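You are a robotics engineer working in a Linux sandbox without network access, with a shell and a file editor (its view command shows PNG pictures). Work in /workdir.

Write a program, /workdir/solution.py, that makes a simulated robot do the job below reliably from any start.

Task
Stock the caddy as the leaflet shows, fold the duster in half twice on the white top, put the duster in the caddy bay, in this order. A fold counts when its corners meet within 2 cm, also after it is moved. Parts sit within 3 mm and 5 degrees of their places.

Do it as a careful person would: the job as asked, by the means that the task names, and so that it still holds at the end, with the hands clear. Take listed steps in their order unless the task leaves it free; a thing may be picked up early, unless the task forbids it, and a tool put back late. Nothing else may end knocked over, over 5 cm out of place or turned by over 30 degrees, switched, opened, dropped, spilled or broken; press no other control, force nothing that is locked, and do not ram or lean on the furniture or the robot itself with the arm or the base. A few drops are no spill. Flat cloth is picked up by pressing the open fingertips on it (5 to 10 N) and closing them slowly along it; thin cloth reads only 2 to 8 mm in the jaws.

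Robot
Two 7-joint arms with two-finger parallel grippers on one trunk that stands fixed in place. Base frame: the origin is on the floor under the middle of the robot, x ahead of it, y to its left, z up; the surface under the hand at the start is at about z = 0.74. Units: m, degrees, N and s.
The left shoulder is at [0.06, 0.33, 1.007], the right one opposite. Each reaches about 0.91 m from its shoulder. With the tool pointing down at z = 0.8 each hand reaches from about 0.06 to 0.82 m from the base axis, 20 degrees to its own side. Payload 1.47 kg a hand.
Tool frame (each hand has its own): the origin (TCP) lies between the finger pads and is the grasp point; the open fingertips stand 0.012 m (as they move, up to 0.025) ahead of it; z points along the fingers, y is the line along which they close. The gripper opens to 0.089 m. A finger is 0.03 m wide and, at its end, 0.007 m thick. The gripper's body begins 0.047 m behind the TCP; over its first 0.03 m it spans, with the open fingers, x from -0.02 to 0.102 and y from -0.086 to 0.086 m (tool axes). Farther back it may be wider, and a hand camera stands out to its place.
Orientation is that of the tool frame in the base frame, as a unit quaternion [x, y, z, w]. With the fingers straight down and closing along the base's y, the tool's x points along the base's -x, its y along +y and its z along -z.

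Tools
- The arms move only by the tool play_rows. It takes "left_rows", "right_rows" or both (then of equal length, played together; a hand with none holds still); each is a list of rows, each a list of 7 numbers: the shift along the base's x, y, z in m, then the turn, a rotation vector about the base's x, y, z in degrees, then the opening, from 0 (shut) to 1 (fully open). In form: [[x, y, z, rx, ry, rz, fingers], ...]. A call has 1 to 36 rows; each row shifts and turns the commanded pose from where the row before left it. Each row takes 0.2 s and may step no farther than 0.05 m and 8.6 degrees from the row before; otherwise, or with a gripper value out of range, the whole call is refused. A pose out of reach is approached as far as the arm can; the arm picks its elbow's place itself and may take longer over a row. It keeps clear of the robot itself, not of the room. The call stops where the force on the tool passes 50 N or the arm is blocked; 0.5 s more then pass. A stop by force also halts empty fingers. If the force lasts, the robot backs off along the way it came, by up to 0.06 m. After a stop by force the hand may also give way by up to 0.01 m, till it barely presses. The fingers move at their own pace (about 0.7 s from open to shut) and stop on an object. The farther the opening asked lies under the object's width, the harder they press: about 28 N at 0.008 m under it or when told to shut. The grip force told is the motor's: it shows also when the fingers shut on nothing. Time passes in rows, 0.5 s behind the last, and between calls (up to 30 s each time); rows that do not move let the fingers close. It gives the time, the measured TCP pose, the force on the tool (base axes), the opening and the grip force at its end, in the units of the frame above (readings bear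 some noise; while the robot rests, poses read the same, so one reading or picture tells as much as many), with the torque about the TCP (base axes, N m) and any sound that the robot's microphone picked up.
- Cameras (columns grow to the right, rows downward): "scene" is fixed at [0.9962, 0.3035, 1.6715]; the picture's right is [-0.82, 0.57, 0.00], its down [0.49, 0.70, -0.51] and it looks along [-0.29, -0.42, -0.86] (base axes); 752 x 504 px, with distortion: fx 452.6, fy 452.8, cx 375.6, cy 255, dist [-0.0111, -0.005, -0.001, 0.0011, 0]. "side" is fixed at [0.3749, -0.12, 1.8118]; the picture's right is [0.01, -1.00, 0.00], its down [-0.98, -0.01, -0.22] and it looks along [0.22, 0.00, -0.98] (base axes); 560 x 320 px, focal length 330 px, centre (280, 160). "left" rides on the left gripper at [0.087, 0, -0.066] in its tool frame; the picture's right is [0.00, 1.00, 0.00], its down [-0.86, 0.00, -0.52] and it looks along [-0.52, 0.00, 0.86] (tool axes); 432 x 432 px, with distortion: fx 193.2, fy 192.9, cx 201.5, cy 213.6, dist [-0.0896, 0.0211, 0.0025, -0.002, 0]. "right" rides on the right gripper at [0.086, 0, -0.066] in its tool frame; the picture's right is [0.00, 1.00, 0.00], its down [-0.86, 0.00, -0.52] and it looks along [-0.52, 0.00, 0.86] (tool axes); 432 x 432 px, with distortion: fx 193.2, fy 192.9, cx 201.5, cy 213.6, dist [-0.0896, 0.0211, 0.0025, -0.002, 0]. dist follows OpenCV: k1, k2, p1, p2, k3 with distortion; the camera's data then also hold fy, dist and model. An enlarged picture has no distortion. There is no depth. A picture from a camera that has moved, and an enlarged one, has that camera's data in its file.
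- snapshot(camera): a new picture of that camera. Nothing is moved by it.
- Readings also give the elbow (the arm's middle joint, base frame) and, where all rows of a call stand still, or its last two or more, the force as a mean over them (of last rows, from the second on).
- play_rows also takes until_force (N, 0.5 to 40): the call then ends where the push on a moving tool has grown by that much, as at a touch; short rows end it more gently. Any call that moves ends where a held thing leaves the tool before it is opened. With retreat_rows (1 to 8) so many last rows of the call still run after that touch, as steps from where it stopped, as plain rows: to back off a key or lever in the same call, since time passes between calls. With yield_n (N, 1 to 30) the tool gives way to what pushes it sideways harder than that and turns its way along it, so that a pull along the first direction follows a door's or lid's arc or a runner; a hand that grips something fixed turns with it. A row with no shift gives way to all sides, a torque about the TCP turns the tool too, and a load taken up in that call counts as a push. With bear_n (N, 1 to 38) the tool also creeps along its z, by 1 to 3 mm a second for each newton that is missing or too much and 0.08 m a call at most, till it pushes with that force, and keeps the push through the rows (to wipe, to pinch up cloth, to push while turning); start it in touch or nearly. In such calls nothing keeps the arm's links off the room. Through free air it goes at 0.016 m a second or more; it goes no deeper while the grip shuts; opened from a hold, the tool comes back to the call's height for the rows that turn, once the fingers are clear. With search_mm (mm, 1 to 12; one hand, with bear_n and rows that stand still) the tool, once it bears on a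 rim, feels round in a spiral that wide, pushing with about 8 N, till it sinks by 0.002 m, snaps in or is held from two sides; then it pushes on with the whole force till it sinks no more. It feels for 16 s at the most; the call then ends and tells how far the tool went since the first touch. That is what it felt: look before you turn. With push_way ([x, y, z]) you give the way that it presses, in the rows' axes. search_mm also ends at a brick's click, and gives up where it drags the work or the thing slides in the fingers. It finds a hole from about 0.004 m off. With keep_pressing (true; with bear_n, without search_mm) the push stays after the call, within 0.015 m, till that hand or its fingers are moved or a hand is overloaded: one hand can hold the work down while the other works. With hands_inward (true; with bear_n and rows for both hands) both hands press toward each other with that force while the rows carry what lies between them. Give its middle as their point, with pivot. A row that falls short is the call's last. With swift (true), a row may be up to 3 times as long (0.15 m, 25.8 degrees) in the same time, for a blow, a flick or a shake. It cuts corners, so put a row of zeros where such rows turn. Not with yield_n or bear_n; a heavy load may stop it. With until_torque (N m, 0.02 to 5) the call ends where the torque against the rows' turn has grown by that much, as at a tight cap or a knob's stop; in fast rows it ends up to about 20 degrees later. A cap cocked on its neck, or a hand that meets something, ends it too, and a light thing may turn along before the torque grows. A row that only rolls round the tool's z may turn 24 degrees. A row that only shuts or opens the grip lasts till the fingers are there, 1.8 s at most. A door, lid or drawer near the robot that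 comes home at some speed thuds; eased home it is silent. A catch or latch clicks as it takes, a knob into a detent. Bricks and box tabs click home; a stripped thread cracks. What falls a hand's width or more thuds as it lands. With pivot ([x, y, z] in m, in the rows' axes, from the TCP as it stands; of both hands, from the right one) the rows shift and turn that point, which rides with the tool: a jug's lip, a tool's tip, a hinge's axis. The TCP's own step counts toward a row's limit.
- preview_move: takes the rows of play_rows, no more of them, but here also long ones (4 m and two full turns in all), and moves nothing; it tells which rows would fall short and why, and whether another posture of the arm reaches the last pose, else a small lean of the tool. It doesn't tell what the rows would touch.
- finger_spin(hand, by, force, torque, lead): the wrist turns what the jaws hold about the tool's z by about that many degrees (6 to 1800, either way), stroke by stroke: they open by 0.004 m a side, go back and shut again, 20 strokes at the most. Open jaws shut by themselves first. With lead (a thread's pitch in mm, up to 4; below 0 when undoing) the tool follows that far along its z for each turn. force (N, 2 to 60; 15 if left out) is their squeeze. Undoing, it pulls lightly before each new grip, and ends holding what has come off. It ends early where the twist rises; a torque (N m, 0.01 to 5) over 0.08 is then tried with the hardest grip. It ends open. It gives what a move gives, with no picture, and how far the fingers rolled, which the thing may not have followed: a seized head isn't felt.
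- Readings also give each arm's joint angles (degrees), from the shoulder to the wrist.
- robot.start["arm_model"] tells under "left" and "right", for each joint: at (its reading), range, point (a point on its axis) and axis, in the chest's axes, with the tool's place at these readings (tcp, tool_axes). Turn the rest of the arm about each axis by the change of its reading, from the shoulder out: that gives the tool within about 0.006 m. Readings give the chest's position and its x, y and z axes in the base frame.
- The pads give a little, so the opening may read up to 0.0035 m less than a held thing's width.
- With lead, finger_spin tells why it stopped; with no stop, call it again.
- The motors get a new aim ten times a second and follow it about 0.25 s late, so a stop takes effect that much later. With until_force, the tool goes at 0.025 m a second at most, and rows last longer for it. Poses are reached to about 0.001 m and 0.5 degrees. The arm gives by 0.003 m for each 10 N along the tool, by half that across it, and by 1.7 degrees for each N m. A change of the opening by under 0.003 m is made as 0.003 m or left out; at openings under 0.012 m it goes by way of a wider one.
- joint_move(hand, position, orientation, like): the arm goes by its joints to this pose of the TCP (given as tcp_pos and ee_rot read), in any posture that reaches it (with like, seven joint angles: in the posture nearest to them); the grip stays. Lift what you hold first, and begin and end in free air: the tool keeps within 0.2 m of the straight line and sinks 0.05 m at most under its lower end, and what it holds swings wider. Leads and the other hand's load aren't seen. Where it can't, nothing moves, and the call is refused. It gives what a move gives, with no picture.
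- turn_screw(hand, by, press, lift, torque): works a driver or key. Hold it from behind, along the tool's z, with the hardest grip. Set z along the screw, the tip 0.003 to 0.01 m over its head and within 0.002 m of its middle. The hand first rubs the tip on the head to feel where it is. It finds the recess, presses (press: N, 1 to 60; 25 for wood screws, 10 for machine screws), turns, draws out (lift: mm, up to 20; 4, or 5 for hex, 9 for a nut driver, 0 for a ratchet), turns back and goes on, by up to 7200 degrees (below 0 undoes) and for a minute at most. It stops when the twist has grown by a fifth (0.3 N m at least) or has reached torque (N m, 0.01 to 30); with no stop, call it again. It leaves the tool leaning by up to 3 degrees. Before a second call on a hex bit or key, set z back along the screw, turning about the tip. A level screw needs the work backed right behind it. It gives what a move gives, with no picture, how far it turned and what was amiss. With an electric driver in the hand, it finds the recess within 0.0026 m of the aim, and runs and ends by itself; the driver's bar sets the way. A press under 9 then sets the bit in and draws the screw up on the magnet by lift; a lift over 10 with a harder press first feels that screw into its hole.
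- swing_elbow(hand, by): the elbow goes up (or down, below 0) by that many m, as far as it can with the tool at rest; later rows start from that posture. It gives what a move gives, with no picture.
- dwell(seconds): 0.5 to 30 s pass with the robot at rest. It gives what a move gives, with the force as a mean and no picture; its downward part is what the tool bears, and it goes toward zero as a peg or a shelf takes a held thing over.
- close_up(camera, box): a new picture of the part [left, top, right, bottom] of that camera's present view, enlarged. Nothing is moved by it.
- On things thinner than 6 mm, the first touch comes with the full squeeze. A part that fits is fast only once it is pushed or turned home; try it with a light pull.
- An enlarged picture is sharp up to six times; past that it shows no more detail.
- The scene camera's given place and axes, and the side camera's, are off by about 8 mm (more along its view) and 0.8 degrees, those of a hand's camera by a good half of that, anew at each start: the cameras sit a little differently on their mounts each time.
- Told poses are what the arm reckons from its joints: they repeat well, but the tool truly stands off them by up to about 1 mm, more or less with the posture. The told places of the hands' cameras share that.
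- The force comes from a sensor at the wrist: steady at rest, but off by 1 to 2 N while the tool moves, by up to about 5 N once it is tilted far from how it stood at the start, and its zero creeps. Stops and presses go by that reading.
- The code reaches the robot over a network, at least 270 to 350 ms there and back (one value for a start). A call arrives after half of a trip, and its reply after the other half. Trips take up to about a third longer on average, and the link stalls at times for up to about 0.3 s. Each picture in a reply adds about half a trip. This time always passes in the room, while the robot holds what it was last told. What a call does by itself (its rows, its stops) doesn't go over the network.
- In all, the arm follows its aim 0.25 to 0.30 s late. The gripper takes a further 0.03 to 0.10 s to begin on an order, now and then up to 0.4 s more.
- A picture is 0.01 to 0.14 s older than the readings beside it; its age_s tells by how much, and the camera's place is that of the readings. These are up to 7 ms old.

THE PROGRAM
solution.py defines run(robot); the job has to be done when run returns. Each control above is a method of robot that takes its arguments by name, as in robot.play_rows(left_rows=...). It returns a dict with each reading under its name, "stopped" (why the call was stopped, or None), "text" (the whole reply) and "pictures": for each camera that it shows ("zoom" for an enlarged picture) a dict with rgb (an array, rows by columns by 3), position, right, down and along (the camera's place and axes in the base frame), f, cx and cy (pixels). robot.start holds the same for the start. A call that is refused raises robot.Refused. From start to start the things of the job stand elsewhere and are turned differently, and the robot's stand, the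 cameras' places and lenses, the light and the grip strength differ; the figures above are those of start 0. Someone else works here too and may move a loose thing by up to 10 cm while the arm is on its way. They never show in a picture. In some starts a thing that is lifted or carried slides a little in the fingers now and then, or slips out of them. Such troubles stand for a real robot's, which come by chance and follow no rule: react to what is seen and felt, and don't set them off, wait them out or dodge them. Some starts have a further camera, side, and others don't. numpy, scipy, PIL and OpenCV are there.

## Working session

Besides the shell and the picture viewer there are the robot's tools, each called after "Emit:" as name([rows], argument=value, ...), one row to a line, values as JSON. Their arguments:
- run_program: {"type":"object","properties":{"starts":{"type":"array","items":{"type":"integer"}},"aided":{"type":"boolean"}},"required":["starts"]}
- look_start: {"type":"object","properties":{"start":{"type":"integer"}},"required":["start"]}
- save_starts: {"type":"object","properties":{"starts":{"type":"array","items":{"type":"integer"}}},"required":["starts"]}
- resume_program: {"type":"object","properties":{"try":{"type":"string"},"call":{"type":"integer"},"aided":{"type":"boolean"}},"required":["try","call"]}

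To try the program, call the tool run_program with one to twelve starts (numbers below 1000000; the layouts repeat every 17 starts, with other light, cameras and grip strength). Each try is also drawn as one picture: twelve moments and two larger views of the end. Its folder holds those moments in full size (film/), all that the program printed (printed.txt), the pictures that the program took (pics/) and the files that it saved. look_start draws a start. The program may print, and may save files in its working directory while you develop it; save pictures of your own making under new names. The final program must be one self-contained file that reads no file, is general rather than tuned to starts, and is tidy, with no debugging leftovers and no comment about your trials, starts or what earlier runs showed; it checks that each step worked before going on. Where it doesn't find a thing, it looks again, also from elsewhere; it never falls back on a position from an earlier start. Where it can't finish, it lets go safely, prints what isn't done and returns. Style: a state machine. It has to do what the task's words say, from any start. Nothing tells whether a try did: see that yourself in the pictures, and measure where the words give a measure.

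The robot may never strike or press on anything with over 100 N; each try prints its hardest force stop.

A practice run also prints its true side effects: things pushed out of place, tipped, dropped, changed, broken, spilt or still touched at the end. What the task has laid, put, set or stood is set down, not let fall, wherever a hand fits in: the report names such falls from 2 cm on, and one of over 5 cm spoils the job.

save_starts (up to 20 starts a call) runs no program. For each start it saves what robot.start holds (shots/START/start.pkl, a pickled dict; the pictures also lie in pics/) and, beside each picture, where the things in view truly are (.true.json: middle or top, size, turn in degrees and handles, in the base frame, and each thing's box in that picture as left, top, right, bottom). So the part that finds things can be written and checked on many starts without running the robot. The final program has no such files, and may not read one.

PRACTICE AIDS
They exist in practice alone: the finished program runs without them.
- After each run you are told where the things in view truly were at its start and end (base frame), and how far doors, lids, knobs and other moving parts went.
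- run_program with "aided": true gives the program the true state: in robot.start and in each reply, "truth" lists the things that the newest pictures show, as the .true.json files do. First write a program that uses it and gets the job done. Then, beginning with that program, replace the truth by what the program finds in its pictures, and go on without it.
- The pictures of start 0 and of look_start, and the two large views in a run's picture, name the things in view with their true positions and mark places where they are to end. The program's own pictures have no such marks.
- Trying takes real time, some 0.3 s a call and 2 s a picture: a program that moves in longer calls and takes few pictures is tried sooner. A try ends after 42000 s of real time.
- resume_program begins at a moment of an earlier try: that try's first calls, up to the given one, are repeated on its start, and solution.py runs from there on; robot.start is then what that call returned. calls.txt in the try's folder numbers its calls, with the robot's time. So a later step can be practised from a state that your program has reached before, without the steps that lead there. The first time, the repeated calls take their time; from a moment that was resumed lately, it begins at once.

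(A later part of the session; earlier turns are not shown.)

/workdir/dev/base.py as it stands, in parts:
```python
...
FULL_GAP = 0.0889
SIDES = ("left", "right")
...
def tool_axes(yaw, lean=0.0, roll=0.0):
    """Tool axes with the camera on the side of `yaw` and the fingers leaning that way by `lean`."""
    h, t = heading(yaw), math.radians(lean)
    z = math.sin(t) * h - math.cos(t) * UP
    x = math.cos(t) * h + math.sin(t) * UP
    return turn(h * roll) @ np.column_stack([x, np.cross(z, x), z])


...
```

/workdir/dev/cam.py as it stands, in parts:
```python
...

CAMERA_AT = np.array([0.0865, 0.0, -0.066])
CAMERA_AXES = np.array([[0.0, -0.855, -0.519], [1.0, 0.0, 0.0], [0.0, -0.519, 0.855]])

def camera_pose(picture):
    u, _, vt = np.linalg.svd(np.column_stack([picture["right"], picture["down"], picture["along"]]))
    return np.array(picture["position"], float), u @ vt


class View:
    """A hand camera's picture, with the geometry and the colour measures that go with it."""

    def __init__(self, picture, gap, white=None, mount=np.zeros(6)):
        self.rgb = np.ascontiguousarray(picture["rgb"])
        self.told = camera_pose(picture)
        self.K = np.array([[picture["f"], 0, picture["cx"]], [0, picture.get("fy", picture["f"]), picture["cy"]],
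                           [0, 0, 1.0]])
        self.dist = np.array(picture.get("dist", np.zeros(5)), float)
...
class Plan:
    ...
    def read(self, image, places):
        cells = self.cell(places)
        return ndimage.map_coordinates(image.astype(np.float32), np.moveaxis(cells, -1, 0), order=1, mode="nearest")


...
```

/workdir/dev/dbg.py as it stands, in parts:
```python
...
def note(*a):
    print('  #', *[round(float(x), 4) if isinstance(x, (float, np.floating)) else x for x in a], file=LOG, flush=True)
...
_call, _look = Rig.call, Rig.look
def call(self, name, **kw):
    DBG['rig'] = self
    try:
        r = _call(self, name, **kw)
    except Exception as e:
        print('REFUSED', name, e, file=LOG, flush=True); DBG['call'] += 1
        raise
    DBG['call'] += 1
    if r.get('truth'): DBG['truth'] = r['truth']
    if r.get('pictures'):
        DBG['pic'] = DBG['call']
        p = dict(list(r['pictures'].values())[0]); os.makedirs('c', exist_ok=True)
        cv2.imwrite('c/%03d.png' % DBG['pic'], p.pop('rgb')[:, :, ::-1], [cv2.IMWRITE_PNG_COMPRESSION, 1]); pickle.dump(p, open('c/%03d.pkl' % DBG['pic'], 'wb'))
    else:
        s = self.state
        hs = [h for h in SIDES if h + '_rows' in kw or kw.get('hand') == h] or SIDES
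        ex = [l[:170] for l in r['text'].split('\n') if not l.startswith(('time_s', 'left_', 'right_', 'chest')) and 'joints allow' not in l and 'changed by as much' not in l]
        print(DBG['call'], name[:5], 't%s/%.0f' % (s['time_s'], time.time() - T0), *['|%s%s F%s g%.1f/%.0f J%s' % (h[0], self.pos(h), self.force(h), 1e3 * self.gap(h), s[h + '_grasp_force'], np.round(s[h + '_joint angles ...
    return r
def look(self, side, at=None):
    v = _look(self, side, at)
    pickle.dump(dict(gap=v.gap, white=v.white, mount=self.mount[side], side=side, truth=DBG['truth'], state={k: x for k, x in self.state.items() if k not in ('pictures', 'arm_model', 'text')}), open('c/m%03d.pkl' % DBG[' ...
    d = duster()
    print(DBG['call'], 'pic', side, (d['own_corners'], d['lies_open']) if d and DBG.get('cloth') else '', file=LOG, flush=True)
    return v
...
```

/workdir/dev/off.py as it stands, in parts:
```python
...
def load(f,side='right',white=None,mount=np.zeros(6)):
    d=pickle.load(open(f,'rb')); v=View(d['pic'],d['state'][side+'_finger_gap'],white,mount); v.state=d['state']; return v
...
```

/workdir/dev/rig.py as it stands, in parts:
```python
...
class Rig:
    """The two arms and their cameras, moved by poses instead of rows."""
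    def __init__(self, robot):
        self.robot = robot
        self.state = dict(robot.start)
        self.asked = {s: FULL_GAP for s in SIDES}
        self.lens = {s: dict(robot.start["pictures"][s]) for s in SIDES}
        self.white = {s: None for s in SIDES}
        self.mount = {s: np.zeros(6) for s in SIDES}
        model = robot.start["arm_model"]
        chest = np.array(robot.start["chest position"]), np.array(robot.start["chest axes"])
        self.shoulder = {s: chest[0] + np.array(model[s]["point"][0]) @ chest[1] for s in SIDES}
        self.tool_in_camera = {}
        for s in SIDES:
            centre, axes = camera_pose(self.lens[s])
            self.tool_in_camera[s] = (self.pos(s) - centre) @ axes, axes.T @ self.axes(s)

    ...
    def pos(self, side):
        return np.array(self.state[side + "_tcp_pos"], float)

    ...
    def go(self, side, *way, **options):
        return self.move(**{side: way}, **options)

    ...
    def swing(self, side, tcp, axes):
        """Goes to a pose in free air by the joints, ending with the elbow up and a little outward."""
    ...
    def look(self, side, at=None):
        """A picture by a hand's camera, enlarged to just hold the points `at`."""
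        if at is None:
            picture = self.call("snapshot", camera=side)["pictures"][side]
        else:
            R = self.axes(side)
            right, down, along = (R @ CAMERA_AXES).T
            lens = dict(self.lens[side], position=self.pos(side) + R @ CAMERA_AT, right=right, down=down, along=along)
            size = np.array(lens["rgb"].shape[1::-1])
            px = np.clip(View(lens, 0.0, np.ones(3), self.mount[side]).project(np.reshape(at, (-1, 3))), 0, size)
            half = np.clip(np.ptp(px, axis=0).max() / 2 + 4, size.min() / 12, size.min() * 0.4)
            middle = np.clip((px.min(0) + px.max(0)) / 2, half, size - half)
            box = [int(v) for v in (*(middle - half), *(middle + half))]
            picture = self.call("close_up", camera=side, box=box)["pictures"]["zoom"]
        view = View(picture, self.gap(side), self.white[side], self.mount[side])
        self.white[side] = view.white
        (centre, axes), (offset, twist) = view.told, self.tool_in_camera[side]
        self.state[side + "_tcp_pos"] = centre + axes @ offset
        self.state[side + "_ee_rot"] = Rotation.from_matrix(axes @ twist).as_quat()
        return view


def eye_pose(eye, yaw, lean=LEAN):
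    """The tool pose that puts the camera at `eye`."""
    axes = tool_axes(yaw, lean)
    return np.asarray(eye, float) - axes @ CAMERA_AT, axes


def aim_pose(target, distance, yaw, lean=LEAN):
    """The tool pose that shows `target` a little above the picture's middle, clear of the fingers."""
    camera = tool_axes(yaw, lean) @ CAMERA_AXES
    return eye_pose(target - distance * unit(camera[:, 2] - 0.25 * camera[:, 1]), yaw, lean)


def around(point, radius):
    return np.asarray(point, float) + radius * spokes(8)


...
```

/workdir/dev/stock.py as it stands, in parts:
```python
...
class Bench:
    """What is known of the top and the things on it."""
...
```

View /workdir/v/a.png

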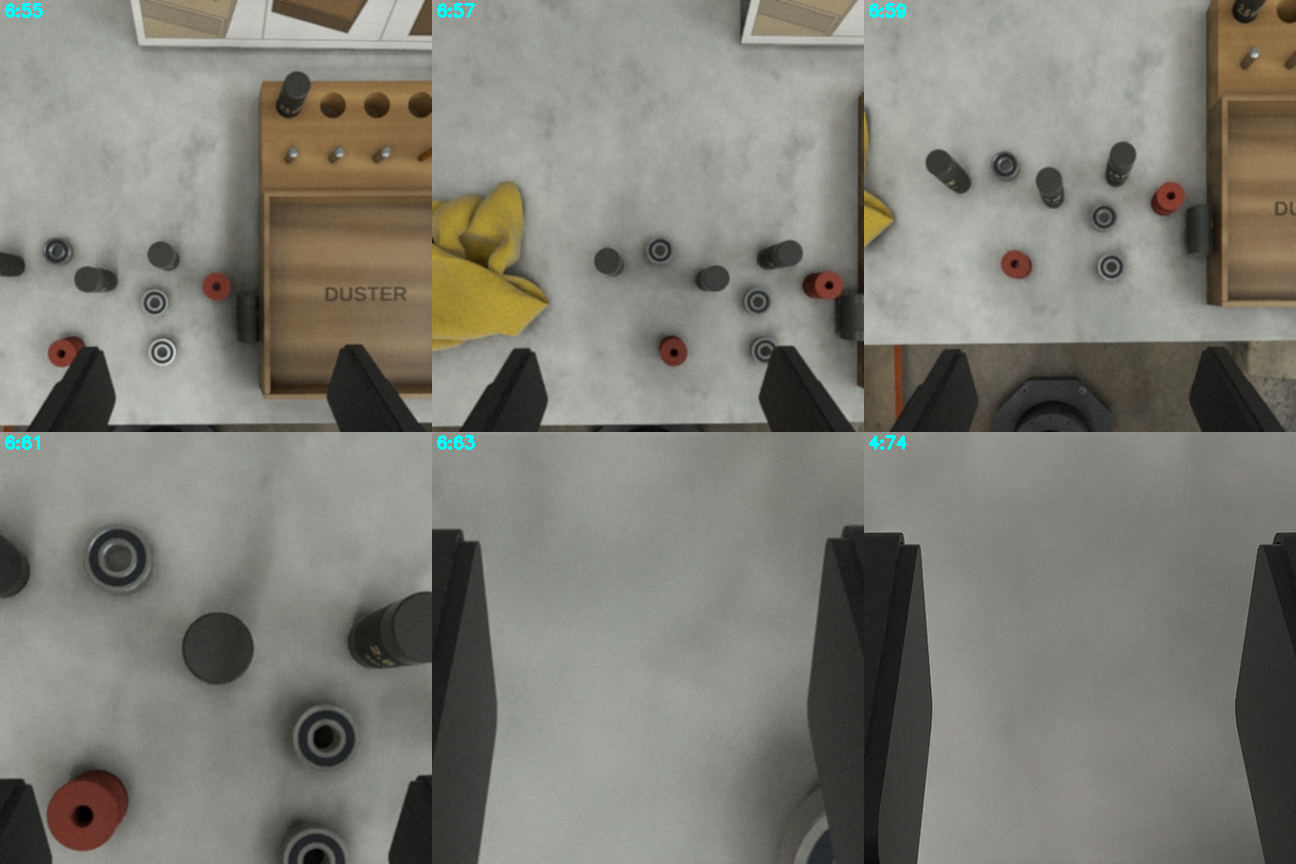

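```bash
cd /workdir/dev; python3 - <<'E'
s=open('cam.py').read()
s=s.replace("CAMERA_AT = np.array([0.0865, 0.0, -0.066])","CAMERA_AT = np.array([0.0864, 0.0, -0.0662])").replace("[[0.0, -0.855, -0.519], [1.0, 0.0, 0.0], [0.0, -0.519, 0.855]]","[[0.0, -0.8558, -0.5173], [1.0, 0.0, 0.0], [0.0, -0.5173, 0.8558]]")
s=s.replace('''class View:''','''def tool_pose(picture):
    """The pose of the tool whose camera took this picture."""
    centre, axes = camera_pose(picture)
    return centre - axes @ CAMERA_AXES.T @ CAMERA_AT, axes @ CAMERA_AXES.T


class View:''')
open('cam.py','w').write(s)
s=open('rig.py').read()
a=s.index("        self.tool_in_camera = {}"); b=s.index("    def call(")
s=s[:a]+'''        self.bias = {s: tool_pose(self.lens[s])[0] - self.state[s + "_tcp_pos"] for s in SIDES}

'''+s[b:]
s=s.replace('''        return np.array(self.state[side + "_tcp_pos"], float)''','''        return self.bias[side] + self.state[side + "_tcp_pos"]''')
a=s.index("        (centre, axes), (offset, twist)"); b=s.index("        return view\n")
s=s[:a]+'''        tcp, axes = tool_pose(picture)
        self.state[side + "_tcp_pos"] = tcp - self.bias[side]
        self.state[side + "_ee_rot"] = Rotation.from_matrix(axes).as_quat()
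'''+s[b:]
open('rig.py','w').write(s)
E
cat > e5.py <<'E'
def run(robot):
    rig = Rig.__new__(Rig); rig.robot = robot; rig.state = dict(robot.start); rig.asked = {s: FULL_GAP for s in SIDES}
    d = pickle.load(open('/workdir/shots/6/start.pkl', 'rb'))
    class R: start = d
    r0 = Rig(R); r0.robot = robot; r0.state.update(robot.start); rig = r0
    b = Bench(rig)
    p = np.array([0.624, -0.235, 0.754])
    rig.go('right', eye_pose([0.62, -0.23, 0.92], 0) + (FULL_GAP,)); rig.look('right', around(p, 0.04))
    rig.go('right', aim_pose(p, 0.16, -60, 45)); rig.look('right', around(p, 0.04))
    rig.go('right', aim_pose(p, 0.16, 0, 0)); rig.look('right', around(p, 0.04))
    rig.go('right', aim_pose(p, 0.16, 0, 55)); rig.look('right', around(p, 0.04))
    q = np.array([0.692, -0.143, 0.766])
    rig.go('right', aim_pose(q, 0.17, 20, 65)); rig.look('right', around(q, 0.04))
    rig.go('right', aim_pose(q, 0.17, 50, 65)); rig.look('right', around(q, 0.04))
    note(d['arm_model']['right']['range'])
    for lean in (60, 75, 90):
        for y, yaw in ((-0.05, 0), (0.1, 0), (-0.05, 30), (0.1, 30), (-0.15, 0)):
            rig.swing('right', np.array([0.5, y, 0.95]), tool_axes(yaw, 30))
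            if y != -0.05 or yaw: continue
            note(lean, y, yaw, rig.go('right', ([0.5, y, 0.9], tool_axes(yaw, lean)), ([0.47, y, 0.78],), ))
            rig.go('right', ([0.47, y, 0.95],))
        
E
./mk base.py cam.py caddy.py parts.py rig.py stock.py dbg.py e5.py
```

```text
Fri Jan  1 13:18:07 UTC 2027
```

Emit:
resume_program(try="008_start6", call=54)

```text
start 6: the program ran to its end; ended at 160 s after 33 calls; force stops 1, the hardest at 61 N; side effects: none; picture: runs/009_start6/film.png
truly, at the start (base frame, m): spare capacitor middle [0.542, -0.207, 0.766], turned -85.0 degrees; spare capacitor middle [0.588, -0.213, 0.766], turned -94.0 degrees; spare capacitor middle [0.668, -0.069, 0.766], turned -91.0 degrees; spare capacitor middle [0.686, 0.042, 0.766], turned -109.0 degrees; spare capacitor middle [0.692, -0.143, 0.766], turned -90.0 degrees; spare bearing middle [0.584, -0.136, 0.745], turned -94.0 degrees; spare bearing middle [0.642, -0.127, 0.745], turned -71.0 degrees; spare bearing middle [0.702, -0.014, 0.745], turned -74.0 degrees; rubber bobbin middle [0.587, -0.027, 0.753], turned -70.0 degrees; rubber bobbin middle [0.656, -0.2, 0.753], turned -76.0 degrees; duster middle [0.671, 0.211, 0.761], its own corners [[0.72, 0.25, 0.741], [0.786, 0.159, 0.742], [0.646, 0.246, 0.792], [0.588, 0.315, 0.744]], 22% lying open; white top top [0.845, -0.065, 0.74], turned -90.0 degrees; caddy bay top [0.649, -0.375, 0.746], turned -90.0 degrees
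truly, at the end (base frame, m): spare capacitor middle [0.917, -0.265, 0.772], turned -99.0 degrees; spare capacitor middle [0.621, -0.159, 0.753], turned 90.0 degrees; spare capacitor middle [0.668, -0.069, 0.766], turned -91.0 degrees; spare capacitor middle [0.686, 0.042, 0.766], turned -109.0 degrees; spare capacitor middle [0.692, -0.143, 0.766], turned -90.0 degrees; spare bearing middle [0.584, -0.136, 0.745], turned -94.0 degrees; spare bearing middle [0.642, -0.127, 0.745], turned -71.0 degrees; spare bearing middle [0.702, -0.014, 0.745], turned -74.0 degrees; rubber bobbin middle [0.587, -0.027, 0.753], turned -70.0 degrees; rubber bobbin middle [0.661, -0.197, 0.753], turned -70.0 degrees; duster middle [0.671, 0.211, 0.761], its own corners [[0.72, 0.25, 0.741], [0.786, 0.159, 0.742], [0.646, 0.246, 0.792], [0.588, 0.315, 0.744]], 22% lying open; white top top [0.845, -0.065, 0.74], turned -90.0 degrees; caddy bay top [0.704, -0.346, 0.746], turned -94.0 degrees; wooden caddy middle [0.765, -0.351, 0.769], turned -94.0 degrees
```

```bash
cd /workdir/dev; cut -c1-250 ../runs/009_start6/log.txt; ./show 3 432 009_start6:1-14
```

```text
1 play_ t87.6/59 |r[ 0.5786 -0.2299  0.819 ] F[-0.8  1.1  0. ] g88.9/0 J[16, 16, -11, 135, -58, 0, 63]  
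2 pic right 
3 play_ t90.6/61 |r[ 0.5793 -0.157   0.7877] F[-0.2  0.6  1.3] g88.9/0 J[47, 35, -16, 109, -48, 52, 129]  
4 pic right 
5 play_ t94.0/64 |r[ 0.5851 -0.2344  0.8406] F[-0.2  0.4 -0.1] g88.9/0 J[2, 21, 9, 112, -5, 47, 14]  
6 pic right 
7 play_ t97.1/66 |r[ 0.5407 -0.2336  0.7925] F[10.4  3.5 33.3] g89.3/1 J[77, 62, -59, 153, -4, -58, 59]  
8 pic right 
9 play_ t99.2/69 |r[ 0.5606 -0.2149  0.7782] F[-1.9  1.3 -0.1] g88.9/0 J[70, 67, -56, 146, -6, -66, 56]  ['stops so far: 1, the hardest at 61 N', 'stopped in row 3 (right hand): the force on the tool passed its limit at 61 N (the readings are from af
10 pic right 
11 play_ t101.8/71 |r[ 0.6243 -0.2255  0.7774] F[-10.1  -0.3   7.1] g88.9/1 J[32, 77, -54, 107, -40, -94, 44]  ['stops so far: 1, the hardest at 61 N']
12 pic right 
  # [[-175.0, 175.0], [-116.0, 118.0], [-175.0, 175.0], [-3.0, 181.0], [-175.0, 175.0], [-95.0, 178.0], [-175.0, 175.0]]
13 joint t105.9/75 |r[ 0.5011 -0.0501  0.9503] F[-1.4  1.3  0. ] g88.9/0 J[128, 37, -94, 131, 37, 32, 12]  ['stops so far: 1, the hardest at 61 N']
14 play_ t108.3/77 |r[ 0.47   -0.0505  0.7796] F[-2.1  2.   0.4] g88.9/0 J[105, 57, -43, 143, 50, -32, 34]  ['stops so far: 1, the hardest at 61 N']
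  # 60 -0.05 0 None
15 play_ t110.2/78 |r[ 0.4696 -0.05    0.9509] F[-2.2  2.   0.5] g88.9/0 J[138, 52, -84, 147, 60, -4, 11]  ['stops so far: 1, the hardest at 61 N']
16 joint t112.3/79 |r[0.5012 0.0992 0.9503] F[-1.   1.2 -0.1] g88.9/0 J[113, 46, -77, 106, 34, 42, 29]  ['stops so far: 1, the hardest at 61 N']
17 joint t114.8/81 |r[ 0.5013 -0.0504  0.9506] F[-1.7  1.3 -0.4] g88.9/0 J[47, -5, -14, 137, -7, 17, 8]  ['stops so far: 1, the hardest at 61 N']
18 joint t117.0/82 |r[0.5012 0.0997 0.95  ] F[-1.7  1.  -0.6] g88.9/0 J[96, 20, -52, 116, 15, 24, 7]  ['stops so far: 1, the hardest at 61 N']
19 joint t119.9/84 |r[ 0.5011 -0.151   0.95  ] F[-1.1  1.3 -0.1] g88.9/0 J[5, -13, 19, 144, -21, 22, 42]  ['stops so far: 1, the hardest at 61 N']
20 joint t123.4/86 |r[ 0.5011 -0.0503  0.9508] F[-1.2  1.2 -0.1] g88.9/0 J[128, 37, -95, 131, 36, 32, 12]  ['stops so far: 1, the hardest at 61 N']
21 play_ t126.9/88 |r[ 0.4693 -0.0498  0.7798] F[-2.7  2.3  0.5] g88.9/0 J[112, 75, -42, 136, 67, -38, 36]  ['stops so far: 1, the hardest at 61 N']
  # 75 -0.05 0 None
22 play_ t128.8/89 |r[ 0.4702 -0.0512  0.95  ] F[-2.7  2.5  0.3] g88.9/0 J[129, 53, -68, 147, 66, -28, 14]  ['stops so far: 1, the hardest at 61 N']
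23 joint t132.0/91 |r[0.5007 0.0998 0.9501] F[-1.   1.3 -0.3] g88.9/0 J[113, 47, -78, 106, 35, 42, 28]  ['stops so far: 1, the hardest at 61 N']
24 joint t134.6/93 |r[ 0.5003 -0.0506  0.9502] F[-1.5  1.1 -0.7] g88.9/0 J[54, -5, -21, 138, -9, 17, 10]  ['stops so far: 1, the hardest at 61 N']
25 joint t136.6/94 |r[0.5006 0.0997 0.9502] F[-1.9  1.2 -0.7] g88.9/0 J[95, 20, -52, 116, 15, 24, 7]  ['stops so far: 1, the hardest at 61 N']
26 joint t139.6/97 |r[ 0.5002 -0.1506  0.9502] F[-1.   1.  -0.2] g88.9/0 J[5, -13, 20, 144, -21, 22, 43]  ['stops so far: 1, the hardest at 61 N']
27 joint t143.1/99 |r[ 0.5004 -0.0507  0.9499] F[-0.8  1.1 -0.2] g88.9/0 J[127, 40, -95, 130, 41, 33, 10]  ['stops so far: 1, the hardest at 61 N']
28 play_ t147.0/101 |r[ 0.471  -0.0489  0.7813] F[-3.3  2.9  0.7] g88.9/0 J[108, 88, -38, 123, 87, -50, 25]  ['stops so far: 1, the hardest at 61 N']
  # 90 -0.05 0 None
29 play_ t148.7/102 |r[ 0.4699 -0.0513  0.9501] F[-3.2  2.6  0.6] g88.9/0 J[118, 60, -54, 143, 72, -47, 18]  ['stops so far: 1, the hardest at 61 N']
30 joint t152.3/104 |r[0.5006 0.0997 0.9503] F[-1.   1.1 -0.2] g88.9/0 J[113, 47, -77, 106, 35, 42, 28]  ['stops so far: 1, the hardest at 61 N']
31 joint t154.7/105 |r[ 0.5007 -0.0506  0.9504] F[-1.1  0.6 -0.5] g88.9/0 J[48, -5, -16, 138, -8, 17, 9]  ['stops so far: 1, the hardest at 61 N']
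32 joint t157.4/107 |r[0.5004 0.0993 0.9497] F[-1.2  0.9 -0.5] g88.9/0 J[95, 20, -52, 116, 15, 23, 6]  ['stops so far: 1, the hardest at 61 N']
33 joint t160.3/109 |r[ 0.5011 -0.1512  0.95  ] F[-0.9  1.1 -0.3] g88.9/0 J[4, -13, 20, 144, -21, 22, 42]  ['stops so far: 1, the hardest at 61 N']
```

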